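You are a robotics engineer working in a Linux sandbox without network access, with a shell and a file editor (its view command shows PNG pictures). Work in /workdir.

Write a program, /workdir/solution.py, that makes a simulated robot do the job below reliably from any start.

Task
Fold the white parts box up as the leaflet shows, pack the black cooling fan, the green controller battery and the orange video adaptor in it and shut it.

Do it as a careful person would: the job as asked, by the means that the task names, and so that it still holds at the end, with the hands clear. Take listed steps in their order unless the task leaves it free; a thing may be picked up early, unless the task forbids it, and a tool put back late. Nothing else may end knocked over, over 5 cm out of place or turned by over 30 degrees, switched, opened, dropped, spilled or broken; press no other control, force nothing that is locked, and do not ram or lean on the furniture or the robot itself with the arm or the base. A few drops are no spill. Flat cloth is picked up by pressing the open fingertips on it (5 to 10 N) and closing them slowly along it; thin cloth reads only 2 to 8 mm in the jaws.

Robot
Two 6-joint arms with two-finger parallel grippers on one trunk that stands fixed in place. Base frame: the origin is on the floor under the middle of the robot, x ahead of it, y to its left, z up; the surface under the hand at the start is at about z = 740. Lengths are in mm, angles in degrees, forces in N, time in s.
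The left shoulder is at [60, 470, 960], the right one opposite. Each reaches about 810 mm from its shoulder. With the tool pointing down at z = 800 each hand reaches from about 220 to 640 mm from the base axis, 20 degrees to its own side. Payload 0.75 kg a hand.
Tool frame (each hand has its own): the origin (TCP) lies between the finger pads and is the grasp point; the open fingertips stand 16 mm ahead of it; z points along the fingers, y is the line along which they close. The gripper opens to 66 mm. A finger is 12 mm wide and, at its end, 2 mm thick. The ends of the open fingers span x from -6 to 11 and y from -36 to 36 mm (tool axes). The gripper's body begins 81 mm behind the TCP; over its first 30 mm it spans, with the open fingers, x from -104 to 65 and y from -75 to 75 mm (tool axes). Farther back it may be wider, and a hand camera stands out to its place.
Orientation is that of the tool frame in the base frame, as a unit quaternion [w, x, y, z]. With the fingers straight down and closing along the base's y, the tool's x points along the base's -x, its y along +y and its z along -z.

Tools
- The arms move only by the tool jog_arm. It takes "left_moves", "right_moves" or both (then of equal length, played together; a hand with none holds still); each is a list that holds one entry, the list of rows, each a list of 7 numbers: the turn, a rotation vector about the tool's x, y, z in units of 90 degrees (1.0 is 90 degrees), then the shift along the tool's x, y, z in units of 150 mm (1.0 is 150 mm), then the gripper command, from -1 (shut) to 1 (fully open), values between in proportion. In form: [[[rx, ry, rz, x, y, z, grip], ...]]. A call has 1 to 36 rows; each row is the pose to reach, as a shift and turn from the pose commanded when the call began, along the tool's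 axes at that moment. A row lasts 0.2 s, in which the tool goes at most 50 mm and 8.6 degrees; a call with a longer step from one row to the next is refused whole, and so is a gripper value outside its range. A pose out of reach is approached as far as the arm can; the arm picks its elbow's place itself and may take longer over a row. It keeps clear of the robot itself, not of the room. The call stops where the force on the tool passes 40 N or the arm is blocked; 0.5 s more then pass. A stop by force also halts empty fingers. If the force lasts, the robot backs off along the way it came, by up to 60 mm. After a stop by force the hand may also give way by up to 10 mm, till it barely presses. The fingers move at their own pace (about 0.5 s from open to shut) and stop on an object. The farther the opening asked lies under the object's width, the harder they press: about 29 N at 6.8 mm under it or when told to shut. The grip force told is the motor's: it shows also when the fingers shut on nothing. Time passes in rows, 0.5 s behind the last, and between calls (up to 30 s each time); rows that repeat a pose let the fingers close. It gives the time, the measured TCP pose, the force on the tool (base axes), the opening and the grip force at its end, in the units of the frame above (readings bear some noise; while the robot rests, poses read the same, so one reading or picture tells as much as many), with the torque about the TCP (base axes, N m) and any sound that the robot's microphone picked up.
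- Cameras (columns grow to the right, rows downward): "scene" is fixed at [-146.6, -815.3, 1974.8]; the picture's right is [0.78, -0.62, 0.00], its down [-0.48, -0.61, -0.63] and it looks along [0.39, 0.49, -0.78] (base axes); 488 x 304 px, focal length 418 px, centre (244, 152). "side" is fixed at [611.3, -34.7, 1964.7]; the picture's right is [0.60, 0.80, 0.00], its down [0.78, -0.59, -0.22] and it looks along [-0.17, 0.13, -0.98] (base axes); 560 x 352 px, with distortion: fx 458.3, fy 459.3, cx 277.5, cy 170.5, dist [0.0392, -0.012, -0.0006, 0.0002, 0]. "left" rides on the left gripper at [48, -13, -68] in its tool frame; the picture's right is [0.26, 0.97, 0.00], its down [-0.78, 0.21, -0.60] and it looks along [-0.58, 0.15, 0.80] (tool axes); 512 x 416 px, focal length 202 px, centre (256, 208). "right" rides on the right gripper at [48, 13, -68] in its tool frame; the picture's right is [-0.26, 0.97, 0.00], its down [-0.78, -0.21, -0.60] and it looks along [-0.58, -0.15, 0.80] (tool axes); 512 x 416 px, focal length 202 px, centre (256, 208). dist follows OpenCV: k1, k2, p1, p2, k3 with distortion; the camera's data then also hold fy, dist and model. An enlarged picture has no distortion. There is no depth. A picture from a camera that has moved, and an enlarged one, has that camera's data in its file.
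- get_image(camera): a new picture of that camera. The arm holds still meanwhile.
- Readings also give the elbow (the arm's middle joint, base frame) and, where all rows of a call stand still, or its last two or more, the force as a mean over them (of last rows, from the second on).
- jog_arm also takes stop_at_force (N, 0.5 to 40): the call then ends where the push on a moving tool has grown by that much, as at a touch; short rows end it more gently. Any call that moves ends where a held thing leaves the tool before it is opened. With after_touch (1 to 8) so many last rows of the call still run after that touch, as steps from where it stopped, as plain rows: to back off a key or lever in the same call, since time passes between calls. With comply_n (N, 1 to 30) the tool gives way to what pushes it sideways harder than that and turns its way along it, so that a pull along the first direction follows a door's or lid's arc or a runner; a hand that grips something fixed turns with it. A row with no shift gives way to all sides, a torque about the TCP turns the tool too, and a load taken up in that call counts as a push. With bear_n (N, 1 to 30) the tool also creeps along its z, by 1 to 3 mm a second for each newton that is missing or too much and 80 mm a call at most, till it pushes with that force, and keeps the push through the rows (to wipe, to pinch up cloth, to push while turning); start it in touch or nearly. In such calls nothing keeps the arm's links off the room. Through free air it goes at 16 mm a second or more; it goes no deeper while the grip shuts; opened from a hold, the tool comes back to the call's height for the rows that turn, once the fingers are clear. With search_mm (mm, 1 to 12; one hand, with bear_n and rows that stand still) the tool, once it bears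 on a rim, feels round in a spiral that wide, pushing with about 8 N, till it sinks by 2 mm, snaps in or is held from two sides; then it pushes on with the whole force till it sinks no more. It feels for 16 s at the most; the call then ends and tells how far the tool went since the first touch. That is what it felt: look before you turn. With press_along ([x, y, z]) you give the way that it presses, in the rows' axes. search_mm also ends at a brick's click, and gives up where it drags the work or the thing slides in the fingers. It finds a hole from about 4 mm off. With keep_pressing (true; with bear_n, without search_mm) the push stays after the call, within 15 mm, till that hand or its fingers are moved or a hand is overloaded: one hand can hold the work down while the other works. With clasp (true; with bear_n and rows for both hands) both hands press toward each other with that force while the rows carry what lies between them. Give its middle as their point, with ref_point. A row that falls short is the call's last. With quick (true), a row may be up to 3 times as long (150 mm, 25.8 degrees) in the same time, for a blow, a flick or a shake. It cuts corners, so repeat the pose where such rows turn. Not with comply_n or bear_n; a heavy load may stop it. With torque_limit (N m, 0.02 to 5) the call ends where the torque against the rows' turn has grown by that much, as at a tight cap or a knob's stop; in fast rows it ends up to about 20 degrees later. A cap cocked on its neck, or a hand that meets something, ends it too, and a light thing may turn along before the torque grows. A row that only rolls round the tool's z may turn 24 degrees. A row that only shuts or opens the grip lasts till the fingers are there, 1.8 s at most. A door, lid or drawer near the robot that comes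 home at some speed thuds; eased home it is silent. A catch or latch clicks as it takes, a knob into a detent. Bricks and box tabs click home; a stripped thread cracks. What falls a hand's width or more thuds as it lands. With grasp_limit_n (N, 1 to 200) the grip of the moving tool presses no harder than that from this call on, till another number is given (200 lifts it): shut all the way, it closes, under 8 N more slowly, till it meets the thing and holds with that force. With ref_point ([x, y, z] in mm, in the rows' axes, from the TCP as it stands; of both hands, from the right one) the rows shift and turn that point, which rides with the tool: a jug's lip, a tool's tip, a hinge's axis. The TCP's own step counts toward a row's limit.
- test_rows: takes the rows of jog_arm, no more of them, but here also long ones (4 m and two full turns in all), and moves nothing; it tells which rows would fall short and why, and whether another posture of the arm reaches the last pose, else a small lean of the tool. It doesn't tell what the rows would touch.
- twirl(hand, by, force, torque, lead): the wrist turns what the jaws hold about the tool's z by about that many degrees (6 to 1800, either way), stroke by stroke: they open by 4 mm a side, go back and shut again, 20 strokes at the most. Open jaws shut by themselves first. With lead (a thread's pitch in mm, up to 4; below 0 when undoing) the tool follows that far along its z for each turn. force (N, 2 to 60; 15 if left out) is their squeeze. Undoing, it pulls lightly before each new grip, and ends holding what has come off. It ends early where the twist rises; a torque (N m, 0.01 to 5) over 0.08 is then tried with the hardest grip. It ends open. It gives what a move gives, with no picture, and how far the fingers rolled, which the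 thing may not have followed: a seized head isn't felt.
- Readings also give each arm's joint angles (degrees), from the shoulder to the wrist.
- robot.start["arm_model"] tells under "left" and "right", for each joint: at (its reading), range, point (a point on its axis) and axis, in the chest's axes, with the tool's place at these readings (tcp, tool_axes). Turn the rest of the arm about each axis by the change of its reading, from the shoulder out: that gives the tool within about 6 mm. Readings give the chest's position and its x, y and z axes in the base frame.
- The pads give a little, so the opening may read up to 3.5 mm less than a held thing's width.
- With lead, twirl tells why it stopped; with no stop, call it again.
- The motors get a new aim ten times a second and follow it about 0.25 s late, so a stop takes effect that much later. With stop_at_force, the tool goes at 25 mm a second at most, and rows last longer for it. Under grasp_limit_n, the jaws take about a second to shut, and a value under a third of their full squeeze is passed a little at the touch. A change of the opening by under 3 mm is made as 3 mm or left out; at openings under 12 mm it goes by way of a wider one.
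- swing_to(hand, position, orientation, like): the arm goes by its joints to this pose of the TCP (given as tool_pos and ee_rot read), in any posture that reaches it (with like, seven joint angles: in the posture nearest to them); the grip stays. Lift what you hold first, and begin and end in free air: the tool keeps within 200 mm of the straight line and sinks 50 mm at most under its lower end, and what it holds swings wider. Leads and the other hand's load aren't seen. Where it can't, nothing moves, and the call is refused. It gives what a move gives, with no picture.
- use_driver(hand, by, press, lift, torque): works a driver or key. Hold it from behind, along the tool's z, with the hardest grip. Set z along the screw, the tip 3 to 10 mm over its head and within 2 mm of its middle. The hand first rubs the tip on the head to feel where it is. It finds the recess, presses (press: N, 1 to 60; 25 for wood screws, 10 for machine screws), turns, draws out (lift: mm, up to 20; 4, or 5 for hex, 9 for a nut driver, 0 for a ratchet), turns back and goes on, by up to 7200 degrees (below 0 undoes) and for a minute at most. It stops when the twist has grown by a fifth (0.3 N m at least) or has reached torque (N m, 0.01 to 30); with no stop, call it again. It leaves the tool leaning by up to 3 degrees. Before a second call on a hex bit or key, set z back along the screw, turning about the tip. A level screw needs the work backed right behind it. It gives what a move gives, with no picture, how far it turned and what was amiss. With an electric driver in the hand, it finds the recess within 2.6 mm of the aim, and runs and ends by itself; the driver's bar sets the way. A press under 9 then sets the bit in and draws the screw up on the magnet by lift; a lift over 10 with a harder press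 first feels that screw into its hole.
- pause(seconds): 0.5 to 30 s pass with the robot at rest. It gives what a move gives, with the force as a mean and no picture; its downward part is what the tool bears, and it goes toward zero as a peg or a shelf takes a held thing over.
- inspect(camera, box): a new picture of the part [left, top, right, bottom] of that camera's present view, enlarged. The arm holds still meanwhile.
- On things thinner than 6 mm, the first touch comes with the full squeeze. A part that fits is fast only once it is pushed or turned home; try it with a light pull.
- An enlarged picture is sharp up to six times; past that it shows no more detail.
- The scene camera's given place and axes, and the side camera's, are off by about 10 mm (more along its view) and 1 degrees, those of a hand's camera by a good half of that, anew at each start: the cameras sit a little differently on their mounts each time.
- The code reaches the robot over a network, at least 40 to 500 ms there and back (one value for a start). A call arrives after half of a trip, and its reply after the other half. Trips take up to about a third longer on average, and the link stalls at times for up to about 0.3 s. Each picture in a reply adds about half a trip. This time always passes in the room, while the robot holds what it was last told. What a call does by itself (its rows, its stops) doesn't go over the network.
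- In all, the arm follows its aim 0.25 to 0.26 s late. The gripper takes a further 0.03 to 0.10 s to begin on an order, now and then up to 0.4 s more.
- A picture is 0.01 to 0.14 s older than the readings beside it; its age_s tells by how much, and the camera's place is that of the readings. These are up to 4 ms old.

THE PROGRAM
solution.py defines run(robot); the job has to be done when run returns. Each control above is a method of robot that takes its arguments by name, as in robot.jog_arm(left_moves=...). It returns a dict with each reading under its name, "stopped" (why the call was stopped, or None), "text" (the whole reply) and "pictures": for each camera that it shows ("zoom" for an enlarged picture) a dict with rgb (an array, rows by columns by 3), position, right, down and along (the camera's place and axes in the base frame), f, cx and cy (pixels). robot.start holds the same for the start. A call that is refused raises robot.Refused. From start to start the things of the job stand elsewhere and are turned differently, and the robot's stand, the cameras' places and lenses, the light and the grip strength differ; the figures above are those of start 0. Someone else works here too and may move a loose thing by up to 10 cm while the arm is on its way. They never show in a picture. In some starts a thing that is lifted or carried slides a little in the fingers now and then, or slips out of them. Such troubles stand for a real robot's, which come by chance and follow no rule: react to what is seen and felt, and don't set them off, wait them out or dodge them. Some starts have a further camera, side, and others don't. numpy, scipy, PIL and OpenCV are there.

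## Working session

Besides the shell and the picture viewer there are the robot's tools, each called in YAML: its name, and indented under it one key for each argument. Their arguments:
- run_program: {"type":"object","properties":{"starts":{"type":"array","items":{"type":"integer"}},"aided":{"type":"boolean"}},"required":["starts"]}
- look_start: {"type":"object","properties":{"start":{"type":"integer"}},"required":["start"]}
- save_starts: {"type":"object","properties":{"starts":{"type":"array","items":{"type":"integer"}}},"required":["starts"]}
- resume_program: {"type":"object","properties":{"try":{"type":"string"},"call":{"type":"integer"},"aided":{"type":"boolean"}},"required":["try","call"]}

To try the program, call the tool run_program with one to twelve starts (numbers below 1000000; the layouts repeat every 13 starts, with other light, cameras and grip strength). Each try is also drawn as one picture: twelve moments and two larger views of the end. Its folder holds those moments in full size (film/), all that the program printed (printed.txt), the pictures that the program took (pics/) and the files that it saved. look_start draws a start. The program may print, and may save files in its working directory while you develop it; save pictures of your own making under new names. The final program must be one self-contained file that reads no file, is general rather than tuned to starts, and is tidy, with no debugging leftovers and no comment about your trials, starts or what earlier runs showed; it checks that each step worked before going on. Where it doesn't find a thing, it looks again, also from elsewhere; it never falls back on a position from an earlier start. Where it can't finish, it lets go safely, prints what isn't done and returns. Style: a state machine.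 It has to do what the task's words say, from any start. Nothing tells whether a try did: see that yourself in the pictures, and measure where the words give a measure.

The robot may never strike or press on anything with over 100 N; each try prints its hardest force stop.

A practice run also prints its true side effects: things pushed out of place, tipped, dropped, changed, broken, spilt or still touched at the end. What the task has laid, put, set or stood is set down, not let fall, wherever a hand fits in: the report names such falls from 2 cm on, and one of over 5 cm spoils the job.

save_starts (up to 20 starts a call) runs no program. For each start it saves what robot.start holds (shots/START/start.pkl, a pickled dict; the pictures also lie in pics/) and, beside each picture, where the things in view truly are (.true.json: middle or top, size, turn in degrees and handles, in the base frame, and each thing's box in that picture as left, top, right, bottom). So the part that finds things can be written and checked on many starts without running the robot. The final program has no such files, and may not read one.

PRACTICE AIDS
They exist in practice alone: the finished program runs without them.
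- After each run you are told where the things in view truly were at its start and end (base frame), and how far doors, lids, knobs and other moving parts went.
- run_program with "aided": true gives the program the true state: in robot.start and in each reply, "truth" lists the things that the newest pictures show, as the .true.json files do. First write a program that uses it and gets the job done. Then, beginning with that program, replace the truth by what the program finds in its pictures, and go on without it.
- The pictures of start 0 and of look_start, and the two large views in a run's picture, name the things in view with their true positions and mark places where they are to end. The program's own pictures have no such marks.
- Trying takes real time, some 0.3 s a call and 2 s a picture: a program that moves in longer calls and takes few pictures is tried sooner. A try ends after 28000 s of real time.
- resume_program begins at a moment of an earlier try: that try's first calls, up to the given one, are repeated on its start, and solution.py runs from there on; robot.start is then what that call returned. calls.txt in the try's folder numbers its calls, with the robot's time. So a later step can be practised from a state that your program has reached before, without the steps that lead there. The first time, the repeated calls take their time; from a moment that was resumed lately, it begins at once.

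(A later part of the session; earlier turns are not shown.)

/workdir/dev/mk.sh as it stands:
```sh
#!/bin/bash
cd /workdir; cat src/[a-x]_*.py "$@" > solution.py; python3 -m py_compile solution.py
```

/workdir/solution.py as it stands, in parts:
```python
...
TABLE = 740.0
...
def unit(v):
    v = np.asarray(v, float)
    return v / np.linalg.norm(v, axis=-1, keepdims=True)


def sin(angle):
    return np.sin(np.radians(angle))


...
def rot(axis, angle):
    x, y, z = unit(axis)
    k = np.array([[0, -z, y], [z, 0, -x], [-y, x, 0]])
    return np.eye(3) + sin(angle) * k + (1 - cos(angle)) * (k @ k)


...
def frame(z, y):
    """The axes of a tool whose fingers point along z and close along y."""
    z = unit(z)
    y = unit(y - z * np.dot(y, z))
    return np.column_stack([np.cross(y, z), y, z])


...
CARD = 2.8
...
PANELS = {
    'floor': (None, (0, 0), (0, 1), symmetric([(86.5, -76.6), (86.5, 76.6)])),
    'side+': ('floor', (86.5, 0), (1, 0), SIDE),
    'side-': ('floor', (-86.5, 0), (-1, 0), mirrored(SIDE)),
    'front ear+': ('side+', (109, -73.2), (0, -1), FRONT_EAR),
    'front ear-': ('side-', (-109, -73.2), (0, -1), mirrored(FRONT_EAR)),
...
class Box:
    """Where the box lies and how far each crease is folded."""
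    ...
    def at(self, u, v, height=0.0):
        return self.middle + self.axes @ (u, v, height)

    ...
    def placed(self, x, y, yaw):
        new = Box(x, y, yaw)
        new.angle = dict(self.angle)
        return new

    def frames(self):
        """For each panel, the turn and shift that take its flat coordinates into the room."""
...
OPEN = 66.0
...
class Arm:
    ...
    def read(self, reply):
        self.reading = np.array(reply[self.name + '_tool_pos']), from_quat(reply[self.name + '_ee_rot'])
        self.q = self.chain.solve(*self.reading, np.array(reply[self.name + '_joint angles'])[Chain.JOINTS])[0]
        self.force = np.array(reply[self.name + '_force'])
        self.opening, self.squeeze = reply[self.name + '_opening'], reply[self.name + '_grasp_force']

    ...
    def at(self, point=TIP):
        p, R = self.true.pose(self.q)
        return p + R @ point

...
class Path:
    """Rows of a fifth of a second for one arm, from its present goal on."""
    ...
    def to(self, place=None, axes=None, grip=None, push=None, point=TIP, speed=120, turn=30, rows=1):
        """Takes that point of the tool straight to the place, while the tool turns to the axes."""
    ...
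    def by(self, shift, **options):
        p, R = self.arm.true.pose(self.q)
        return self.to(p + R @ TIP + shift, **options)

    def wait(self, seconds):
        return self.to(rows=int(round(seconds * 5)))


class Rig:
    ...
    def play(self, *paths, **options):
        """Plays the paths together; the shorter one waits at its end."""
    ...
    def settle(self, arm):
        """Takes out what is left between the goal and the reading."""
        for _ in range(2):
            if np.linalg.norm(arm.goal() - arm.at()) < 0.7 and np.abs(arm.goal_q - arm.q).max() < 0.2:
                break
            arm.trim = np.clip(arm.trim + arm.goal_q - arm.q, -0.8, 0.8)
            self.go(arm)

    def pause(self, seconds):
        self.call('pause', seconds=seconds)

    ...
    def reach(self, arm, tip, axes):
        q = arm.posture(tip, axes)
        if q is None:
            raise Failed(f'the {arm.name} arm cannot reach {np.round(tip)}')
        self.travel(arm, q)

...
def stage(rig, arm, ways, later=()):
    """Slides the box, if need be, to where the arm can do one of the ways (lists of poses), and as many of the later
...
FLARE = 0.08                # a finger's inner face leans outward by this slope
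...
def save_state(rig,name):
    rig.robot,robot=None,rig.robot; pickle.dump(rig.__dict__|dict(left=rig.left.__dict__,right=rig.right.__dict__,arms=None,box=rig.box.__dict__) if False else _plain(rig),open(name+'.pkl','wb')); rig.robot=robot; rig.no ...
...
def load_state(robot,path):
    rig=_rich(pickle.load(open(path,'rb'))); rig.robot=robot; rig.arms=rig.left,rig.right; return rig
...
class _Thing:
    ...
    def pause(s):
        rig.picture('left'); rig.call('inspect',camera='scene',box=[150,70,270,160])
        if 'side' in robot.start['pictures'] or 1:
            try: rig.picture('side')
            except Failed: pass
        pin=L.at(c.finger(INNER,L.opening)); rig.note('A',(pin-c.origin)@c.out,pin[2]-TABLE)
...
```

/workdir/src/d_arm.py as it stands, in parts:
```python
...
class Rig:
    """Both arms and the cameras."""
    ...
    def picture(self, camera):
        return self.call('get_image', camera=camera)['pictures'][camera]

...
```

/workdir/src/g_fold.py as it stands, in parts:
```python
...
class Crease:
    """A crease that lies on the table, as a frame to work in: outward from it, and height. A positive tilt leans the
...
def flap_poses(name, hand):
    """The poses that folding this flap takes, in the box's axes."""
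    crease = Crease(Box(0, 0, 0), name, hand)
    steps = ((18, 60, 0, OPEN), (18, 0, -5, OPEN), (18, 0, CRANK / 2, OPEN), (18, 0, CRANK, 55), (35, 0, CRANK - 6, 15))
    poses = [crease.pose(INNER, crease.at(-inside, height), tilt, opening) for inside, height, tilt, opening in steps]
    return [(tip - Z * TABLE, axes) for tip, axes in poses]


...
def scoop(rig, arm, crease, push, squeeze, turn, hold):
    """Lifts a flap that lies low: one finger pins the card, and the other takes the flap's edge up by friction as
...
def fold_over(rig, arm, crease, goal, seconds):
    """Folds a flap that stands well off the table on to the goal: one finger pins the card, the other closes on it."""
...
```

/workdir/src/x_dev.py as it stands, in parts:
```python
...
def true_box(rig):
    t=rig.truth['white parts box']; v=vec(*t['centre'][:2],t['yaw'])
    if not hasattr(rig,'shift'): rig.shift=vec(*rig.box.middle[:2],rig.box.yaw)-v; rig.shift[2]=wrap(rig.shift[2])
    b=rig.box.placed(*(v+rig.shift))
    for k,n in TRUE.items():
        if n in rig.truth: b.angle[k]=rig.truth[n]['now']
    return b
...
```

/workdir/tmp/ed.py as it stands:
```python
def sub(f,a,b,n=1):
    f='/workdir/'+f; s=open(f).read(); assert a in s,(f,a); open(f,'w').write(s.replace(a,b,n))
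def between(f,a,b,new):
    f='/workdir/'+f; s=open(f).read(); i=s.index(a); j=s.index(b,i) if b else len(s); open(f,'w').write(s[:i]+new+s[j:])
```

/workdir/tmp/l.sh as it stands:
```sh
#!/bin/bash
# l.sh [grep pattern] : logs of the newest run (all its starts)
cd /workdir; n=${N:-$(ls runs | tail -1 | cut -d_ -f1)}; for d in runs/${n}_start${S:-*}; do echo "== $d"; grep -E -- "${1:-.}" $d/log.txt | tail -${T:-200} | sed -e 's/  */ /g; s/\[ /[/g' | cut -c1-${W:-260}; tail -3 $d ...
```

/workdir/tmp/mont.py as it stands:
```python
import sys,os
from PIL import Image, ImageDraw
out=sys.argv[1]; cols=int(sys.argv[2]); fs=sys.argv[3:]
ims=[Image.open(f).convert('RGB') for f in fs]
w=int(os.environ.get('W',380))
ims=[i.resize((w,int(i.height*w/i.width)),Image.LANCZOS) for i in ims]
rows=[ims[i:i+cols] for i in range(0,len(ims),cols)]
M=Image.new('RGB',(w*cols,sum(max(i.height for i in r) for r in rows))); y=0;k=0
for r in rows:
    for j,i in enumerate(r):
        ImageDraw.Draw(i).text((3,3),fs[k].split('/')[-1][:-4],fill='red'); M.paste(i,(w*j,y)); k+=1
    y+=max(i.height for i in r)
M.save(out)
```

View /workdir/tmp/m.png

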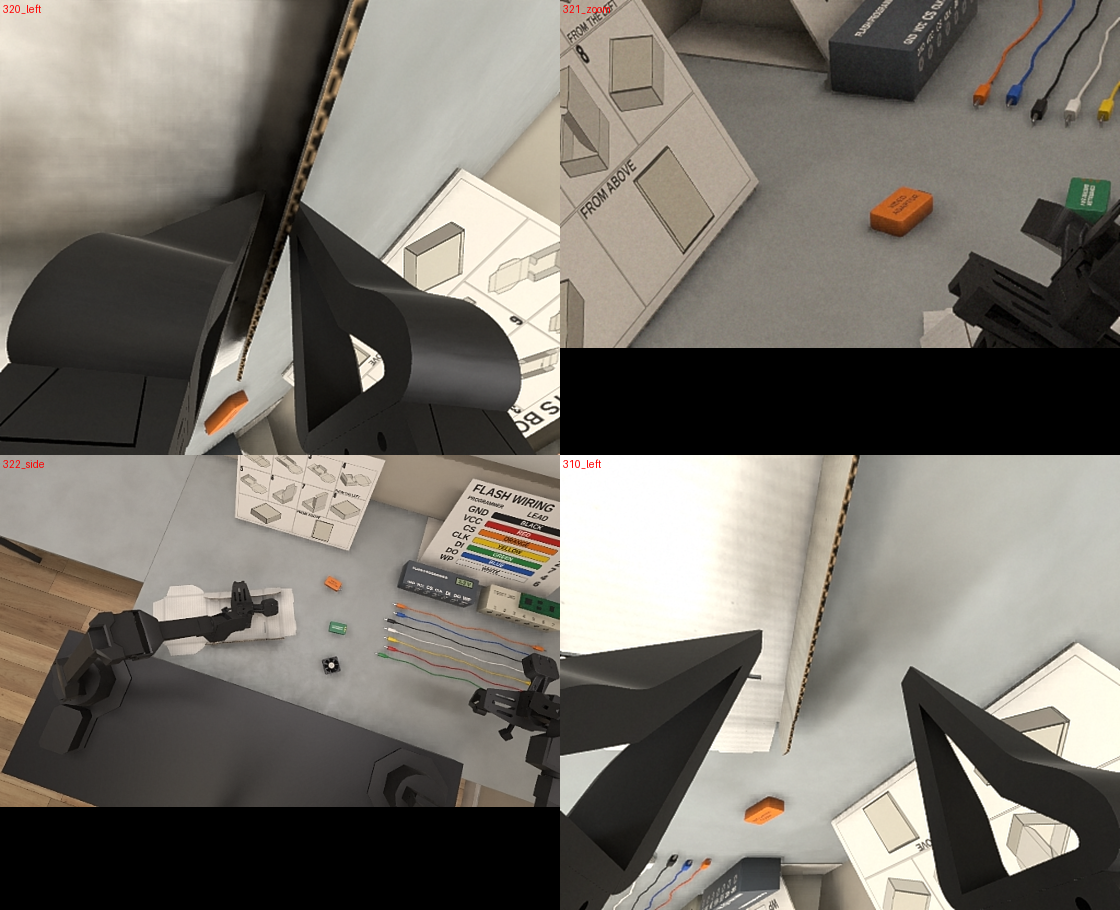

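```bash
cd /workdir; cat > src/h_ears.py <<'EOF'


# ---------------------------------------------------------------- the ears

def finger_corners(side, heights):
    """The corners of one finger's cross-sections, from its tip, in the tool's axes."""
    return np.array([(x, side * y, -s) for s in heights
                     for x in (-5.2 - 0.324 * s, 5 + 0.213 * s) for y in (FLARE * s, 2 + 0.414 * s)])


def ear_steps(box, name, hand, goal):
    """The hand's poses and openings that sweep an ear in with one finger while the other pins the card."""
    side, (u, v), box = PANELS[name][0], np.sign(PANELS[name][1]), box.placed(*box.middle[:2], box.yaw)
    pin, leaning, steps = box.at(29 * u, 96 * v, CARD), box.angle[side], []
    corners = finger_corners(hand, (0, 18, 36))
    for angle in np.linspace(box.angle[name], goal, int((goal - box.angle[name]) / 9) + 2):
        box.angle[name], box.angle[side] = angle, min(leaning, 135 - angle / 2)
        R, t = box.frames()[name]
        outward = unit(R[:, 2] * (-1, -1, 0))
        face = tip = (R @ (92 * u, 99 * v, 0) + t) * (1, 1, 0) + Z * (pin[2] + 3)
        for _ in range(3):
            across = unit(tip - pin)
            axes = frame(across * across[2] - Z, across * hand)
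            sunk = ((face + corners @ axes.T - t) @ R[:, 2]).max()
            tip = face + outward * (sunk / -(outward @ R[:, 2]) + 4 * (not steps))
        opening = min(np.linalg.norm(tip - pin), OPEN)
        steps.append((pin + across * opening / 2, axes, opening))
    return steps


def ear_poses(box, name, hand):
    """The poses that folding this ear takes, in the box's axes."""
    steps = ear_steps(box.placed(0, 0, 0), name, hand, 140)
    return [(tip + Z * (lift - TABLE), axes) for tip, axes, _ in (steps[0], steps[-1]) for lift in (60, 0)]


def tuck_ear(rig, arm, name, hand, goal, seconds):
    (tip, axes, opening), *steps = ear_steps(rig.box, name, hand, goal)
    rig.play(Path(arm).to(tip + Z * 55, axes, grip=opening))
    rig.settle(arm)
    rig.play(Path(arm).to(tip + Z * 5, speed=70))
    rig.settle(arm)
    path = Path(arm).to(tip, speed=25).to(push=-16 * Z)
    for tip, axes, opening in steps:
        path.to(tip, axes, grip=opening)
    rig.play(path.wait(0.4))
    rig.log('swept', arm)
    rig.pause(seconds)
    rig.log('held', arm)
    path = Path(arm)
    for tip, axes, opening in reversed(steps[len(steps) * 2 // 5:-1]):
        path.to(tip, axes, grip=opening)
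    rig.play(path.by(Z * 60, push=np.zeros(3)))
    rig.log('released', arm)
EOF
cat > dev/f5.py <<'EOF'
@guarded
def run(robot):
    rig=load_state(robot,'/workdir/runs/035_start1/sides.pkl'); L=rig.left
    rig.locate(L); names=['front ear+','front ear-','back ear+','back ear-']
    for i,name in enumerate(names):
        hand=(1,-1)[stage(rig,L,[ear_poses(rig.box,name,h) for h in(1,-1)],[[ear_poses(rig.box,n,h) for h in(1,-1)] for n in names[i+1:]])]
        tip,axes,w=ear_steps(rig.box,name,hand,140)[0]; rig.reach(L,tip+Z*80,axes); rig.locate(L); rig.log(f'--- {name} {hand}')
        tuck_ear(rig,L,name,hand,(135,150,135,150)[i],6); rig.locate(L)
    save_state(rig,'ears')
EOF
dev/mk.sh dev/f5.py; python3 - <<'EOF'
import sys; sys.path.insert(0,'/workdir')
from solution import *
b=Box(0,0,0); b.angle['side+']=b.angle['side-']=81
for tip,axes,w in ear_steps(b,'front ear+',1,150): print(tip+axes[:,1]*w/2-Z*TABLE, round(w,1), round(np.degrees(np.arctan2(axes[1,1],axes[0,1]))))
print(ear_steps(b,'back ear-',-1,150)[-1])
EOF
```

```text
[ 94.9 -98.9   5.7] 66.0 -2
[ 90.3 -99.8   5.8] 61.4 -4
[  87.7 -100.4    5.8] 58.9 -4
[  84.9 -100.7    5.8] 56.2 -5
[  81.9 -100.7    5.8] 53.2 -5
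[  78.6 -100.3    5.8] 49.9 -5
[ 75.2 -99.4   5.8] 46.4 -4
[ 71.7 -97.9   5.8] 42.9 -3
[ 68.2 -95.8   5.8] 39.4 0
[ 65.  -92.5   5.8] 36.3 6
[ 62.1 -88.8   5.8] 34.0 12
[ 59.8 -87.    5.8] 32.2 16
[ 57.9 -83.7   5.8] 31.5 23
[ 57.8 -77.9   5.8] 34.1 32
[ 60.  -70.8   5.8] 40.1 39
[ 64.2 -63.5   5.8] 48.0 43
[ 69.4 -57.4   5.8] 55.9 44
[ 71.7 -55.1   5.8] 59.2 44
(array([-50.4,  75.5, 744.3]), array([[-0.7,  0.7, -0. ],
       [ 0.7,  0.7, -0. ],
       [ 0. , -0.1, -1. ]]), np.float64(59.24506106058844))
```

resume_program:
  try: "035_start1"
  call: 269
  aided: true

```text
start 1: the program ran to its end; ended at 678 s after 63 calls; force stops 0; side effects: none; picture: runs/037_start1/film.png
truly, at the start (base frame, mm): white parts box middle [445.0, 85.0, 741.0], turned 8.0 degrees; black cooling fan middle [330.0, -191.0, 748.0], turned -58.0 degrees; white parts box inside top [445.0, 86.0, 743.0], turned 8.0 degrees; green controller battery middle [455.0, -177.0, 748.0], turned 96.0 degrees; orange video adaptor middle [597.0, -122.0, 748.0], turned -104.0 degrees; white parts box left side middle [337.0, 69.0, 741.0], turned to 0.0 degrees (shut 90.0, open 0.0); white parts box left back ear middle [323.0, 167.0, 741.0], turned to 0.0 degrees (shut 90.0, open 0.0); white parts box left front ear middle [351.0, -32.0, 741.0], turned to -0.0 degrees (shut 90.0, open 0.0); white parts box back wall middle [431.0, 183.0, 741.0], turned to -0.0 degrees (shut 90.0, open 0.0); white parts box front wall middle [459.0, -14.0, 741.0], turned to -0.0 degrees (shut 90.0, open 0.0); white parts box wall top middle [463.0, -39.0, 741.0], turned to -0.0 degrees (shut 90.0, open 0.0); white parts box left lid wing middle [319.0, 265.0, 741.0], turned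 to 0.0 degrees (shut 90.0, open 0.0); white parts box inner wall middle [466.0, -65.0, 741.0], turned to 0.0 degrees (shut 90.0, open 0.0); white parts box lid middle [418.0, 276.0, 741.0], turned to 0.0 degrees (shut 90.0, open 0.0); white parts box right side middle [553.0, 100.0, 741.0], turned to 0.0 degrees (shut 90.0, open 0.0); white parts box right back ear middle [539.0, 198.0, 741.0], turned to 0.0 degrees (shut 90.0, open 0.0)
truly, at the end (base frame, mm): white parts box middle [401.0, 166.0, 742.0], turned 42.0 degrees; black cooling fan middle [330.0, -191.0, 748.0], turned -58.0 degrees; white parts box inside top [400.0, 167.0, 743.0], turned 42.0 degrees; green controller battery middle [455.0, -177.0, 748.0], turned 96.0 degrees; orange video adaptor middle [597.0, -122.0, 748.0], turned -104.0 degrees; white parts box left back ear middle [272.0, 183.0, 764.0], turned to 11.8 degrees (shut 90.0, open 0.0); white parts box back wall middle [335.0, 240.0, 742.0], turned to -0.0 degrees (shut 90.0, open 0.0); white parts box left lid wing middle [197.0, 246.0, 742.0], turned to 0.9 degrees (shut 90.0, open 0.0); white parts box left side middle [334.0, 106.0, 764.0], turned to 80.8 degrees (shut 90.0, open 0.0); white parts box lid middle [272.0, 310.0, 742.0], turned to 0.0 degrees (shut 90.0, open 0.0); white parts box right back ear middle [402.0, 299.0, 764.0], turned to 2.0 degrees (shut 90.0, open 0.0); white parts box lid flap middle [213.0, 377.0, 742.0], turned to 0.0 degrees (shut 90.0, open 0.0); white parts box right side middle [469.0, 226.0, 764.0], turned to 80.2 degrees (shut 90.0, open 0.0); white parts box right lid wing middle [344.0, 378.0, 742.0], turned to 0.6 degrees (shut 90.0, open 0.0); white parts box left front ear middle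 [404.0, 32.0, 764.0], turned to 7.0 degrees (shut 90.0, open 0.0); white parts box front wall middle [467.0, 92.0, 742.0], turned to 0.2 degrees (shut 90.0, open 0.0)
truly, parts that move: white parts box left side turns from 90 (shut) to 0 (open) degrees: 0 at the start, 0 to 87.1 on the way, 80.8 at the end; white parts box left back ear turns from 90 (shut) to 0 (open) degrees: 0 at the start, -0.9 to 11.8 on the way, 11.8 at the end; white parts box left front ear turns from 90 (shut) to 0 (open) degrees: -0 at the start, -1.1 to 7.4 on the way, 7 at the end; white parts box back wall turns from 90 (shut) to 0 (open) degrees: -0 at the start, -0.2 to 0.2 on the way, -0 at the end; white parts box front wall turns from 90 (shut) to 0 (open) degrees: -0 at the start, -0.7 to 0.8 on the way, 0.2 at the end; white parts box wall top turns from 90 (shut) to 0 (open) degrees: -0 at the start, -0.1 to 0.7 on the way, 0.5 at the end; white parts box left lid wing turns from 90 (shut) to 0 (open) degrees: 0 at the start, 0 to 0.9 on the way, 0.9 at the end; white parts box inner wall turns from 90 (shut) to 0 (open) degrees: 0 at the start, 0 to 0.3 on the way, 0.3 at the end
```

```bash
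cd /workdir; W=200 tmp/l.sh
```

```text
== runs/037_start1
576s #279 --- front ear+ 1: [407, 165, 742] 23 
589s #286 swept: [369, 148, 742] 37 side+=95 front ear+=21 | l e[-1.1 0.4 -1.4] F[12 -10 7] w50.9 g1.8
596s #287 held: [369, 148, 742] 37 | l e[-1.3 0.6 -1.3] F[9 -7 8] w50.9 g2.0
600s #288 released: [364, 146, 742] 36 side+=81 front ear+=19 | l e[1.7 -0.2 5.1] F[1 -1 -5] w44.5 g0.0
602s #293 --- front ear- -1: [364, 146, 742] 36 
614s #300 swept: [392, 165, 742] 31 front ear-=7 | l e[0.8 -1. -1.1] F[8 -9 6] w59.0 g1.4
621s #301 held: [392, 165, 742] 31 | l e[0.6 -0.7 -1.1] F[6 -7 6] w59.0 g1.1
625s #302 released: [391, 167, 742] 31 | l e[0.4 -3. 4.4] F[1 -1 -5] w43.2 g0.1
628s #307 --- back ear+ 1: [391, 167, 742] 31 
641s #314 swept: [368, 145, 741] 30 side+=95 back ear+=2 | l e[-3.3 3.7 -1.9] F[-7 7 18] w51.1 g1.9
647s #315 held: [368, 144, 741] 30 | l e[-3.1 3.4 -1.9] F[-6 6 18] w51.5 g2.0
651s #316 released: [363, 142, 742] 31 side+=81 | l e[1.3 -0.5 0.2] F[-1 1 -8] w46.4 g0.1
654s #321 --- back ear- -1: [363, 142, 742] 31 
666s #328 swept: [400, 165, 742] 42 side-=87 back ear-=11 | l e[0. 6.5 -1.3] F[-5 8 16] w60.3 g1.2
673s #329 held: [400, 165, 742] 42 | l e[0.2 6.3 -1.3] F[-3 8 15] w60.5 g1.9
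677s #330 released: [401, 166, 742] 42 side-=81 | l e[0.8 -0.6 -0.3] F[0 0 -7] w44.8 g0.1
677s saved ears after call 332
```

```bash
cd /workdir; cat >> src/x_dev.py <<'EOF'
def stepwise(rig,n=3,shots=None):
    def slow(*paths,**k):
        allrows=[p.rows for p in paths]; count=max(map(len,allrows))
        for i in range(0,count,n):
            for p,rows in zip(paths,allrows): p.rows=rows[i:i+n] or rows[-1:]
            Rig.play(rig,*paths,**k); rig.log('   step',paths[0].arm)
            if shots and shots(): rig.picture(paths[0].arm.name)
    rig.play=slow
def normal(rig): rig.__dict__.pop('play',None)
EOF
cat > dev/f5.py <<'EOF'
@guarded
def run(robot):
    rig=load_state(robot,'/workdir/runs/035_start1/sides.pkl'); L=rig.left
    rig.locate(L); name='back ear+'; hand=1
    tip,axes,w=ear_steps(rig.box,name,hand,140)[0]; rig.reach(L,tip+Z*80,axes); rig.locate(L); rig.log(f'--- {name} {hand}')
    stepwise(rig,3,lambda:L.push[2]<-1)
    tuck_ear(rig,L,name,hand,135,1)
EOF
dev/mk.sh dev/f5.py
```

```text
(no output)
```

resume_program:
  try: "035_start1"
  call: 269
  aided: true

```text
start 1: the program ran to its end; ended at 599 s after 41 calls; force stops 0; side effects: none; picture: runs/038_start1/film.png
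truly, at the start (base frame, mm): white parts box middle [445.0, 85.0, 741.0], turned 8.0 degrees; black cooling fan middle [330.0, -191.0, 748.0], turned -58.0 degrees; white parts box inside top [445.0, 86.0, 743.0], turned 8.0 degrees; green controller battery middle [455.0, -177.0, 748.0], turned 96.0 degrees; orange video adaptor middle [597.0, -122.0, 748.0], turned -104.0 degrees; white parts box left side middle [337.0, 69.0, 741.0], turned to 0.0 degrees (shut 90.0, open 0.0); white parts box left back ear middle [323.0, 167.0, 741.0], turned to 0.0 degrees (shut 90.0, open 0.0); white parts box left front ear middle [351.0, -32.0, 741.0], turned to -0.0 degrees (shut 90.0, open 0.0); white parts box back wall middle [431.0, 183.0, 741.0], turned to -0.0 degrees (shut 90.0, open 0.0); white parts box front wall middle [459.0, -14.0, 741.0], turned to -0.0 degrees (shut 90.0, open 0.0); white parts box wall top middle [463.0, -39.0, 741.0], turned to -0.0 degrees (shut 90.0, open 0.0); white parts box left lid wing middle [319.0, 265.0, 741.0], turned to 0.0 degrees (shut 90.0, open 0.0); white parts box inner wall middle [466.0, -65.0, 741.0], turned to 0.0 degrees (shut 90.0, open 0.0); white parts box lid middle [418.0, 276.0, 741.0], turned to 0.0 degrees (shut 90.0, open 0.0); white parts box right side middle [553.0, 100.0, 741.0], turned to 0.0 degrees (shut 90.0, open 0.0); white parts box right back ear middle [539.0, 198.0, 741.0], turned to 0.0 degrees (shut 90.0, open 0.0)
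truly, at the end (base frame, mm): white parts box middle [370.0, 121.0, 742.0], turned 20.0 degrees; black cooling fan middle [330.0, -191.0, 748.0], turned -58.0 degrees; white parts box inside top [369.0, 122.0, 743.0], turned 20.0 degrees; green controller battery middle [455.0, -177.0, 748.0], turned 96.0 degrees; orange video adaptor middle [597.0, -122.0, 748.0], turned -104.0 degrees; white parts box right back ear middle [419.0, 242.0, 764.0], turned to 8.0 degrees (shut 90.0, open 0.0); white parts box right side middle [455.0, 151.0, 764.0], turned to 80.6 degrees (shut 90.0, open 0.0); white parts box back wall middle [337.0, 214.0, 741.0], turned to -0.0 degrees (shut 90.0, open 0.0); white parts box right lid wing middle [398.0, 339.0, 742.0], turned to 0.5 degrees (shut 90.0, open 0.0); white parts box lid middle [305.0, 303.0, 741.0], turned to 0.0 degrees (shut 90.0, open 0.0); white parts box left back ear middle [251.0, 183.0, 763.0], turned to -0.9 degrees (shut 90.0, open 0.0); white parts box left side middle [285.0, 90.0, 764.0], turned to 79.1 degrees (shut 90.0, open 0.0); white parts box right front ear middle [490.0, 55.0, 764.0], turned to -0.9 degrees (shut 90.0, open 0.0); white parts box lid flap middle [275.0, 387.0, 742.0], turned to 0.0 degrees (shut 90.0, open 0.0); white parts box left lid wing middle [211.0, 272.0, 742.0], turned to 0.6 degrees (shut 90.0, open 0.0); white parts box front wall middle [403.0, 27.0, 742.0], turned to 0.3 degrees (shut 90.0, open 0.0)
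truly, parts that move: white parts box left side turns from 90 (shut) to 0 (open) degrees: 0 at the start, 0 to 79.6 on the way, 79.1 at the end; white parts box left back ear turns from 90 (shut) to 0 (open) degrees: 0 at the start, -0.9 to 0 on the way, -0.9 at the end; white parts box left front ear turns from 90 (shut) to 0 (open) degrees: -0 at the start, -0.9 to -0 on the way, -0.9 at the end; white parts box back wall turns from 90 (shut) to 0 (open) degrees: -0 at the start, -2.7 to 0.1 on the way, -0 at the end; white parts box front wall turns from 90 (shut) to 0 (open) degrees: -0 at the start, -0 to 0.7 on the way, 0.3 at the end; white parts box wall top turns from 90 (shut) to 0 (open) degrees: -0 at the start, -0.1 to -0 on the way, -0.1 at the end; white parts box left lid wing turns from 90 (shut) to 0 (open) degrees: 0 at the start, 0 to 0.6 on the way, 0.6 at the end; white parts box inner wall turns from 90 (shut) to 0 (open) degrees: 0 at the start, 0 to 0 on the way, -0 at the end
```

```bash
cd /workdir; W=200 tmp/l.sh;  P=runs/038_start1/pics; W=380 python3 tmp/mont.py tmp/m.png 3 $(ls $P/*left.png | sed -n 2,7p)
```

```text
== runs/038_start1
568s #274 --- back ear+ 1: [404, 136, 741] 22 
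570s #275 step: [404, 136, 741] 22 | l e[3.4 -4.9 6.2] F[1 -2 3] w66.1 g0.1
570s #276 step: [404, 136, 741] 22 | l e[0.4 -0.4 0.6] F[2 0 3] w66.1 g0.2
571s #277 step: [404, 136, 741] 22 | l e[-1.7 1. -1.4] F[2 -2 3] w66.1 g0.0
573s #278 step: [399, 123, 741] 28 side+=55 side-=79 | l e[2.3 4.5 2.9] F[2 0 2] w66.1 g0.1
574s #279 step: [399, 123, 741] 28 side+=64 | l e[-0.7 2.4 1.5] F[1 -1 4] w66.1 g0.0
575s #280 step: [399, 123, 741] 28 | l e[-0.2 -0.4 -0.3] F[0 -1 4] w66.1 g0.0
576s #281 step: [399, 123, 741] 28 | l e[-1.7 -0.4 -1.8] F[-2 0 17] w65.5 g0.0
578s #283 step: [399, 123, 741] 28 | l e[-1. -0.1 -1.4] F[8 -6 10] w58.1 g0.0
579s #285 step: [399, 123, 741] 28 side+=76 back ear+=2 | l e[-1. 0.1 -1.6] F[8 -3 12] w49.1 g0.2
581s #287 step: [400, 123, 741] 28 side+=90 back ear+=7 | l e[-0.3 0.7 -1.3] F[7 -5 13] w38.9 g0.6
582s #289 step: [395, 124, 742] 26 side+=99 back ear+=20 | l e[0.1 3.5 -1.2] F[7 -4 11] w33.7 g4.7
584s #291 step: [386, 123, 742] 22 side+=101 back=-2 lid=2 | l e[1.5 7. -1.1] F[6 -1 13] w31.7 g3.1
586s #293 step: [382, 121, 742] 21 t1 | l e[2.2 5.9 -1. ] F[-6 7 19] w38.9 g3.5
587s #295 step: [378, 122, 741] 20 side+=96 back ear+=6 | l e[-0.7 4.8 -1.8] F[-8 7 19] w51.3 g1.2
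588s #297 step: [378, 122, 741] 20 | l e[-0.8 4.7 -1.8] F[-6 7 20] w51.3 g1.9
588s #298 swept: [378, 122, 741] 20 | l e[-0.8 4.7 -1.8] F[-6 7 20] w51.3 g1.9
590s #299 held: [378, 122, 741] 20 | l e[-0.7 4.6 -1.8] F[-6 6 19] w51.5 g1.9
592s #300 step: [372, 122, 742] 19 side+=99 back ear+=9 | l e[1.9 2.5 -1.5] F[11 -5 8] w33.7 g0.1
593s #302 step: [372, 122, 741] 19 side+=95 | l e[0.8 2.8 -1.3] F[-3 5 10] w29.3 g0.1
595s #304 step: [372, 122, 741] 19 side+=84 | l e[-0.2 2.4 -1.6] F[-5 4 17] w32.2 g0.2
596s #306 step: [371, 121, 741] 19 side+=81 | l e[-1.1 1.7 -1.7] F[-7 8 18] w42.1 g0.0
598s #308 step: [370, 121, 742] 20 | l e[-3.5 1.1 -8.3] F[0 0 -6] w46.3 g0.0
599s #310 step: [370, 121, 742] 20 | l e[0.6 -2.2 -1. ] F[0 -1 -6] w46.3 g0.0
599s #310 released: [370, 121, 742] 20 | l e[0.6 -2.2 -1. ] F[0 -1 -6] w46.3 g0.0
```

View /workdir/tmp/m.png

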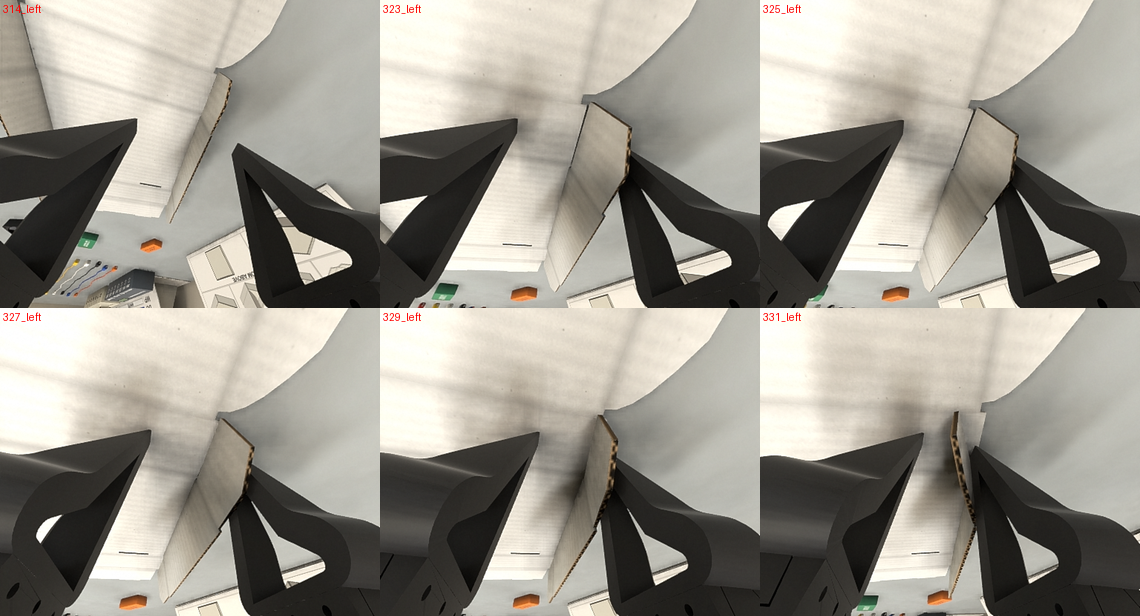

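```bash
cd /workdir; python3 - <<'EOF'
exec(open('tmp/ed.py').read())
between('src/h_ears.py','def ear_steps','def ear_poses','''def ear_steps(box, name, hand, goal):
    """The hand's poses and openings that sweep an ear in with one finger while the other pins the card. The hand
    leans at first, so that the fingertip pushes, low and far from the crease."""
    side, (u, v), box = PANELS[name][0], np.sign(PANELS[name][1]), box.placed(*box.middle[:2], box.yaw)
    pin, leaning, steps = box.at(30 * u, 101 * v, CARD), box.angle[side], []
    corners = finger_corners(hand, (0, 18, 36))
    for angle in np.linspace(box.angle[name], goal, int((goal - box.angle[name]) / 7) + 2):
        box.angle[name], box.angle[side] = angle, min(leaning, 135 - angle / 2)
        R, t = box.frames()[name]
        outward, lean = unit(R[:, 2] * (-1, -1, 0)), np.interp(angle, (30, 110), (20, 0))
        along = 73.2 + np.interp(angle, (0, 60, 135), (38, 30, 33))
        face = tip = (R @ (92 * u, along * v, 0) + t) * (1, 1, 0) + Z * (pin[2] + 3)
        for _ in range(3):
            across = unit(tip - pin)
            axes = rot(across, -lean * u * v) @ frame(across * across[2] - Z, across * hand)
            sunk = ((face + corners @ axes.T - t) @ R[:, 2]).max()
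            tip = face + outward * sunk / -(outward @ R[:, 2])
        opening = min(np.linalg.norm(tip - pin), OPEN)
        steps.append((pin + across * opening / 2 + Z * 5 * sin(lean), axes, opening))
    return steps


''')
sub('src/h_ears.py','''    (tip, axes, opening), *steps = ear_steps(rig.box, name, hand, goal)
    rig.play(Path(arm).to(tip + Z * 55, axes, grip=opening))
    rig.settle(arm)
    rig.play(Path(arm).to(tip + Z * 5, speed=70))
    rig.settle(arm)
    path = Path(arm).to(tip, speed=25).to(push=-16 * Z)
''','''    (tip, axes, opening), *steps = ear_steps(rig.box, name, hand, goal)
    aside = tip + axes[:, 1] * hand * 9
    rig.play(Path(arm).to(aside + Z * 55, axes, grip=OPEN))
    rig.settle(arm)
    rig.play(Path(arm).to(aside + Z * 8, speed=70).to(tip + Z * 5, grip=opening + 2, rows=2))
    rig.settle(arm)
    path = Path(arm).to(tip, speed=25).to(push=-20 * Z)
''')
EOF
dev/mk.sh dev/f5.py; python3 - <<'EOF'
import sys; sys.path.insert(0,'/workdir')
from solution import *
b=Box(0,0,0); b.angle['side+']=b.angle['side-']=81
for tip,axes,w in ear_steps(b,'front ear+',1,135)[::2]: print(tip+axes[:,1]*w/2-Z*TABLE, round(w,1), round(np.degrees(np.arctan2(axes[1,1],axes[0,1]))), -axes[:,2]*10)
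for n in ('front ear-','back ear+','back ear-'): print(n, -ear_steps(b,n,-1,135)[0][1][:,2]*10)
EOF
```

```text
[  95.2 -111.1    7.5] 66.0 -9 [-0.9 -3.3  9.4]
[  84.9 -109.8    7.5] 55.7 -9 [-1.  -3.3  9.4]
[  77.  -106.5    7.5] 47.4 -7 [-1.  -3.3  9.4]
[  71.2 -102.1    7.3] 41.3 -1 [-0.8 -3.   9.5]
[ 67.2 -97.5   7. ] 37.5 5 [-0.5 -2.5  9.7]
[ 63.2 -93.3   6.7] 34.2 13 [-0.4 -2.   9.8]
[ 58.7 -89.3   6.4] 31.1 22 [-0.4 -1.5  9.9]
[ 55.  -87.1   6.1] 28.8 29 [-0.6 -1.1  9.9]
[ 52.  -79.9   5.8] 30.6 44 [-0.6 -0.7 10. ]
[ 54.8 -67.3   5.8] 42.0 54 [-0.4 -0.6 10. ]
[ 59.7 -57.8   5.8] 52.5 55 [-0.3 -0.5 10. ]
front ear- [ 0.9 -3.3  9.4]
back ear+ [-0.9  3.3  9.4]
back ear- [0.9 3.3 9.4]
```

resume_program:
  try: "035_start1"
  call: 269
  aided: true

```text
start 1: the program ran to its end; ended at 604 s after 44 calls; force stops 0; side effects: none; picture: runs/039_start1/film.png
truly, at the start (base frame, mm): white parts box middle [445.0, 85.0, 741.0], turned 8.0 degrees; black cooling fan middle [330.0, -191.0, 748.0], turned -58.0 degrees; white parts box inside top [445.0, 86.0, 743.0], turned 8.0 degrees; green controller battery middle [455.0, -177.0, 748.0], turned 96.0 degrees; orange video adaptor middle [597.0, -122.0, 748.0], turned -104.0 degrees; white parts box left side middle [337.0, 69.0, 741.0], turned to 0.0 degrees (shut 90.0, open 0.0); white parts box left back ear middle [323.0, 167.0, 741.0], turned to 0.0 degrees (shut 90.0, open 0.0); white parts box left front ear middle [351.0, -32.0, 741.0], turned to -0.0 degrees (shut 90.0, open 0.0); white parts box back wall middle [431.0, 183.0, 741.0], turned to -0.0 degrees (shut 90.0, open 0.0); white parts box front wall middle [459.0, -14.0, 741.0], turned to -0.0 degrees (shut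 90.0, open 0.0); white parts box wall top middle [463.0, -39.0, 741.0], turned to -0.0 degrees (shut 90.0, open 0.0); white parts box left lid wing middle [319.0, 265.0, 741.0], turned to 0.0 degrees (shut 90.0, open 0.0); white parts box inner wall middle [466.0, -65.0, 741.0], turned to 0.0 degrees (shut 90.0, open 0.0); white parts box lid middle [418.0, 276.0, 741.0], turned to 0.0 degrees (shut 90.0, open 0.0); white parts box right side middle [553.0, 100.0, 741.0], turned to 0.0 degrees (shut 90.0, open 0.0); white parts box right back ear middle [539.0, 198.0, 741.0], turned to 0.0 degrees (shut 90.0, open 0.0)
truly, at the end (base frame, mm): white parts box middle [403.0, 137.0, 742.0], turned 22.0 degrees; black cooling fan middle [330.0, -191.0, 748.0], turned -58.0 degrees; white parts box inside top [403.0, 138.0, 743.0], turned 22.0 degrees; green controller battery middle [455.0, -177.0, 748.0], turned 96.0 degrees; orange video adaptor middle [597.0, -122.0, 748.0], turned -104.0 degrees; white parts box right back ear middle [442.0, 235.0, 772.0], turned to 80.8 degrees (shut 90.0, open 0.0); white parts box back wall middle [367.0, 229.0, 742.0], turned to -0.0 degrees (shut 90.0, open 0.0); white parts box right side middle [492.0, 172.0, 762.0], turned to 67.2 degrees (shut 90.0, open 0.0); white parts box lid middle [332.0, 316.0, 741.0], turned to 0.0 degrees (shut 90.0, open 0.0); white parts box right lid wing middle [423.0, 356.0, 742.0], turned to 0.4 degrees (shut 90.0, open 0.0); white parts box left back ear middle [282.0, 195.0, 763.0], turned to -0.9 degrees (shut 90.0, open 0.0); white parts box left side middle [319.0, 103.0, 764.0], turned to 79.6 degrees (shut 90.0, open 0.0); white parts box left lid wing middle [239.0, 282.0, 742.0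], turned to 0.3 degrees (shut 90.0, open 0.0); white parts box lid flap middle [299.0, 399.0, 742.0], turned to 0.0 degrees (shut 90.0, open 0.0); white parts box right front ear middle [530.0, 78.0, 762.0], turned to -0.9 degrees (shut 90.0, open 0.0); white parts box front wall middle [440.0, 44.0, 742.0], turned to 0.1 degrees (shut 90.0, open 0.0)
truly, parts that move: white parts box left side turns from 90 (shut) to 0 (open) degrees: 0 at the start, 0 to 79.6 on the way, 79.6 at the end; white parts box left back ear turns from 90 (shut) to 0 (open) degrees: 0 at the start, -0.9 to 0 on the way, -0.9 at the end; white parts box left front ear turns from 90 (shut) to 0 (open) degrees: -0 at the start, -0.9 to -0 on the way, -0.9 at the end; white parts box back wall turns from 90 (shut) to 0 (open) degrees: -0 at the start, -0 to -0 on the way, -0 at the end; white parts box front wall turns from 90 (shut) to 0 (open) degrees: -0 at the start, -0 to 0.2 on the way, 0.1 at the end; white parts box wall top turns from 90 (shut) to 0 (open) degrees: -0 at the start, -0.1 to -0 on the way, -0.1 at the end; white parts box left lid wing turns from 90 (shut) to 0 (open) degrees: 0 at the start, 0 to 0.3 on the way, 0.3 at the end; white parts box inner wall turns from 90 (shut) to 0 (open) degrees: 0 at the start, 0 to 0 on the way, -0 at the end
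```

```bash
cd /workdir; W=200 tmp/l.sh;  P=runs/039_start1/pics; W=280 python3 tmp/mont.py tmp/m.png 4 $(ls $P/*left.png | sed -n 3,10p)
```

```text
== runs/039_start1
568s #274 --- back ear+ 1: [404, 136, 741] 22 
570s #275 step: [404, 136, 741] 22 | l e[3.4 -4.6 6.8] F[-5 3 3] w66.1 g0.0
571s #276 step: [404, 136, 741] 22 | l e[3.4 -1.8 2.2] F[-2 0 1] w66.1 g0.0
572s #277 step: [404, 136, 741] 22 | l e[0.9 -0.7 0.3] F[3 0 3] w66.1 g0.0
573s #278 step: [404, 136, 741] 22 | l e[-5.2 1. 0.4] F[3 -1 4] w66.1 g0.1
574s #279 step: [403, 136, 741] 22 back ear+=3 | l e[-4.1 -0. 0.4] F[2 0 3] w66.1 g0.1
575s #280 step: [403, 136, 741] 22 | l e[-3.5 0.4 -0.7] F[-3 2 3] w66.1 g0.0
576s #281 step: [403, 136, 741] 22 | l e[-0.9 -0.5 0.3] F[-3 1 3] w66.1 g0.0
578s #282 step: [403, 135, 741] 22 | l e[-1.3 0.9 -1.5] F[-3 2 14] w66.1 g0.0
579s #284 step: [404, 136, 741] 22 side+=83 back ear+=9 | l e[-0.7 1.9 -1.2] F[9 -2 13] w56.7 g0.0
581s #286 step: [405, 136, 741] 22 side+=86 back ear+=24 | l e[0.1 2. -1.9] F[-8 7 20] w46.4 g1.1
582s #288 step: [405, 136, 741] 22 back ear+=45 | l e[0.2 1.5 -1.6] F[-7 6 20] w40.1 g0.0
584s #290 step: [406, 136, 741] 22 side+=91 back ear+=70 | l e[0.3 0.3 -1.6] F[-9 5 21] w32.8 g1.6
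586s #292 step: [406, 135, 741] 21 back ear+=94 | l e[0.6 -0.2 -1.4] F[-9 5 21] w27.2 g1.0
588s #294 step: [406, 135, 741] 21 back ear+=104 | l e[-0.6 -0.5 -1.5] F[-11 6 23] w27.4 g1.0
590s #296 step: [406, 135, 741] 21 side+=88 back ear+=114 | l e[-0.3 -1.1 -1.6] F[-7 4 20] w34.6 g0.2
591s #298 step: [404, 136, 741] 21 side+=76 back ear+=142 | l e[-1.6 -0.2 -1.7] F[-11 6 22] w53.8 g1.5
592s #300 step: [404, 136, 741] 21 | l e[-1.6 -0.3 -1.7] F[-10 5 23] w54.0 g2.0
592s #301 swept: [404, 136, 741] 21 | l e[-1.6 -0.3 -1.7] F[-10 5 23] w54.0 g2.0
594s #302 held: [404, 136, 741] 21 | l e[-1.5 -0.4 -1.7] F[-10 5 22] w54.2 g2.3
596s #303 step: [407, 135, 741] 21 side+=72 back ear+=108 | l e[-0.5 -1.5 -1.4] F[9 -6 11] w33.1 g0.1
597s #305 step: [407, 135, 741] 21 side+=69 back ear+=102 | l e[0.6 -1.2 -1.3] F[5 -5 10] w28.3 g0.2
599s #307 step: [407, 135, 741] 21 side+=67 back ear+=96 | l e[1.8 -0.7 -1.1] F[10 -7 10] w28.3 g0.1
600s #309 step: [406, 135, 741] 21 back ear+=81 | l e[1. 0.2 -1.3] F[8 -5 10] w32.6 g0.2
602s #311 step: [403, 137, 742] 22 | l e[-6. 3.6 -13. ] F[3 -3 -8] w38.2 g0.0
604s #313 step: [403, 137, 742] 22 | l e[3.1 -1. 1.8] F[-1 0 -8] w38.2 g0.1
604s #313 released: [403, 137, 742] 22 | l e[3.1 -1. 1.8] F[-1 0 -8] w38.2 g0.1
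```

View /workdir/tmp/m.png

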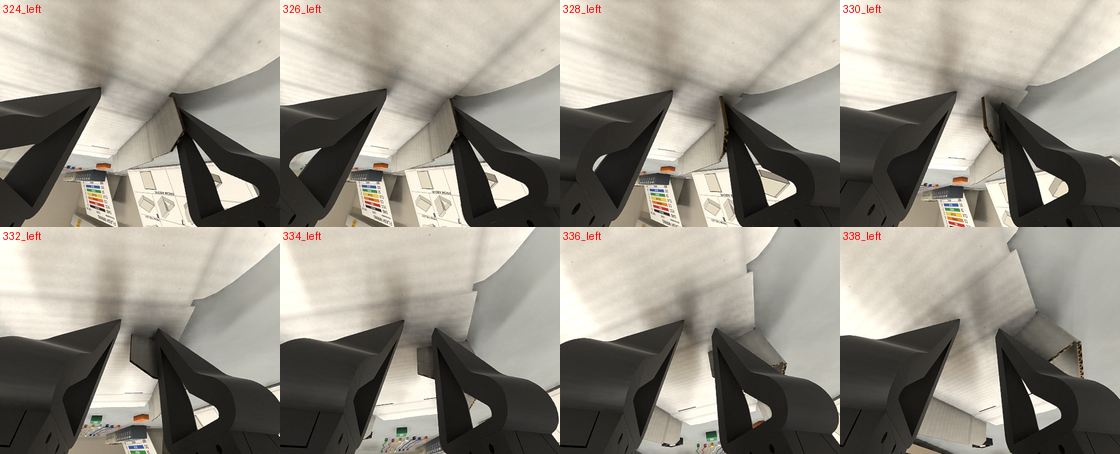

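```bash
cd /workdir; python3 - <<'EOF'
exec(open('tmp/ed.py').read())
sub('src/h_ears.py','min(leaning, 135 - angle / 2)','np.interp(angle, (0, 40), (leaning, 88))')
sub('src/h_ears.py','aside = tip + axes[:, 1] * hand * 9','aside = tip + axes[:, 1] * hand * 8')
EOF
cat >> src/x_dev.py <<'EOF'
def fold_flap(rig,L,name,later,target,goal,hold=8):
    for attempt in range(7):
        hand=(1,-1)[stage(rig,L,[flap_poses(name,h) for h in(1,-1)],[[flap_poses(n,h) for h in(1,-1)] for n in later])]
        c=Crease(rig.box,name,hand); rig.reach(L,c.at(10,95),c.axes(0)); rig.locate(L); c=Crease(rig.box,name,hand)
        rig.log(f'--- {name} {hand} at {c.angle:.0f}')
        if c.angle>target: return
        if c.angle<8: scoop(rig,L,c,22,11,20,1)
        elif c.angle<33: scoop(rig,L,c,22,9,20,4)
        else: fold_over(rig,L,c,goal,hold); target=min(target,c.angle+4)
        rig.picture('scene'); rig.box=true_box(rig)
def do_ears(rig,L,goals):
    names=['back ear+','front ear+','front ear-','back ear-']
    for i,name in enumerate(names):
        hand=(1,-1)[stage(rig,L,[ear_poses(rig.box,name,h) for h in(1,-1)],[[ear_poses(rig.box,n,h) for h in(1,-1)] for n in names[i+1:]])]
        tip,axes,w=ear_steps(rig.box,name,hand,140)[0]; rig.reach(L,tip+Z*80,axes); rig.locate(L); rig.log(f'--- {name} {hand}')
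        tuck_ear(rig,L,name,hand,goals[i],5); rig.locate(L)
EOF
cat > dev/f5.py <<'EOF'
@guarded
def run(robot):
    rig=load_state(robot,'/workdir/runs/035_start1/sides.pkl'); L=rig.left
    rig.locate(L); do_ears(rig,L,(120,128,128,135)); save_state(rig,'ears')
    fold_flap(rig,L,'top',['front'],100,185); save_state(rig,'top')
    fold_flap(rig,L,'front',[],48,95); save_state(rig,'front')
EOF
dev/mk.sh dev/f5.py
```

```text
(no output)
```

resume_program:
  try: "035_start1"
  call: 269
  aided: true

```text
start 1: the program ran to its end; ended at 839 s after 146 calls; force stops 0; side effects: parts box is still touched; parts box front is still touched; parts box roll is still touched; parts box inner is still touched; picture: runs/040_start1/film.png
truly, at the start (base frame, mm): white parts box middle [445.0, 85.0, 741.0], turned 8.0 degrees; black cooling fan middle [330.0, -191.0, 748.0], turned -58.0 degrees; white parts box inside top [445.0, 86.0, 743.0], turned 8.0 degrees; green controller battery middle [455.0, -177.0, 748.0], turned 96.0 degrees; orange video adaptor middle [597.0, -122.0, 748.0], turned -104.0 degrees; white parts box left side middle [337.0, 69.0, 741.0], turned to 0.0 degrees (shut 90.0, open 0.0); white parts box left back ear middle [323.0, 167.0, 741.0], turned to 0.0 degrees (shut 90.0, open 0.0); white parts box left front ear middle [351.0, -32.0, 741.0], turned to -0.0 degrees (shut 90.0, open 0.0); white parts box back wall middle [431.0, 183.0, 741.0], turned to -0.0 degrees (shut 90.0, open 0.0); white parts box front wall middle [459.0, -14.0, 741.0], turned to -0.0 degrees (shut 90.0, open 0.0); white parts box wall top middle [463.0, -39.0, 741.0], turned to -0.0 degrees (shut 90.0, open 0.0); white parts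 box left lid wing middle [319.0, 265.0, 741.0], turned to 0.0 degrees (shut 90.0, open 0.0); white parts box inner wall middle [466.0, -65.0, 741.0], turned to 0.0 degrees (shut 90.0, open 0.0); white parts box lid middle [418.0, 276.0, 741.0], turned to 0.0 degrees (shut 90.0, open 0.0); white parts box right side middle [553.0, 100.0, 741.0], turned to 0.0 degrees (shut 90.0, open 0.0); white parts box right back ear middle [539.0, 198.0, 741.0], turned to 0.0 degrees (shut 90.0, open 0.0)
truly, at the end (base frame, mm): white parts box middle [444.0, 337.0, 742.0], turned -26.0 degrees; black cooling fan middle [330.0, -191.0, 748.0], turned -58.0 degrees; white parts box inside top [445.0, 338.0, 743.0], turned -26.0 degrees; green controller battery middle [455.0, -177.0, 748.0], turned 96.0 degrees; orange video adaptor middle [597.0, -122.0, 748.0], turned -104.0 degrees; white parts box front wall middle [400.0, 247.0, 741.0], turned to 0.3 degrees (shut 90.0, open 0.0); white parts box inner wall middle [391.0, 227.0, 770.0], turned to 2.1 degrees (shut 90.0, open 0.0); white parts box wall top middle [391.0, 227.0, 745.0], turned to 88.5 degrees (shut 90.0, open 0.0); white parts box left front ear middle [348.0, 290.0, 770.0], turned to 68.5 degrees (shut 90.0, open 0.0); white parts box right front ear middle [467.0, 232.0, 770.0], turned to 68.2 degrees (shut 90.0, open 0.0); white parts box left side middle [361.0, 377.0, 764.0], turned to 76.2 degrees (shut 90.0, open 0.0); white parts box right side middle [527.0, 296.0, 764.0], turned to 75.8 degrees (shut 90.0, open 0.0); white parts box left back ear middle [417.0, 438.0, 770.0], turned to 75.4 degrees (shut 90.0, open 0.0); white parts box right back ear middle [543.0, 381.0, 770.0], turned to 66.7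 degrees (shut 90.0, open 0.0); white parts box back wall middle [487.0, 426.0, 742.0], turned to -0.4 degrees (shut 90.0, open 0.0); white parts box lid middle [528.0, 511.0, 742.0], turned to 0.0 degrees (shut 90.0, open 0.0)
truly, parts that move: white parts box left side turns from 90 (shut) to 0 (open) degrees: 0 at the start, 0 to 89.2 on the way, 76.2 at the end; white parts box left back ear turns from 90 (shut) to 0 (open) degrees: 0 at the start, -0.9 to 132 on the way, 75.4 at the end; white parts box left front ear turns from 90 (shut) to 0 (open) degrees: -0 at the start, -0.9 to 118.3 on the way, 68.5 at the end; white parts box back wall turns from 90 (shut) to 0 (open) degrees: -0 at the start, -0.4 to -0 on the way, -0.4 at the end; white parts box front wall turns from 90 (shut) to 0 (open) degrees: -0 at the start, -0.2 to 0.4 on the way, 0.3 at the end; white parts box wall top turns from 90 (shut) to 0 (open) degrees: -0 at the start, -0.1 to 119.1 on the way, 88.5 at the end; white parts box left lid wing turns from 90 (shut) to 0 (open) degrees: 0 at the start, 0 to 0.3 on the way, 0.3 at the end; white parts box inner wall turns from 90 (shut) to 0 (open) degrees: 0 at the start, -0.7 to 10.1 on the way, 2.1 at the end
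FAILED the finger missed the edge of the front
```

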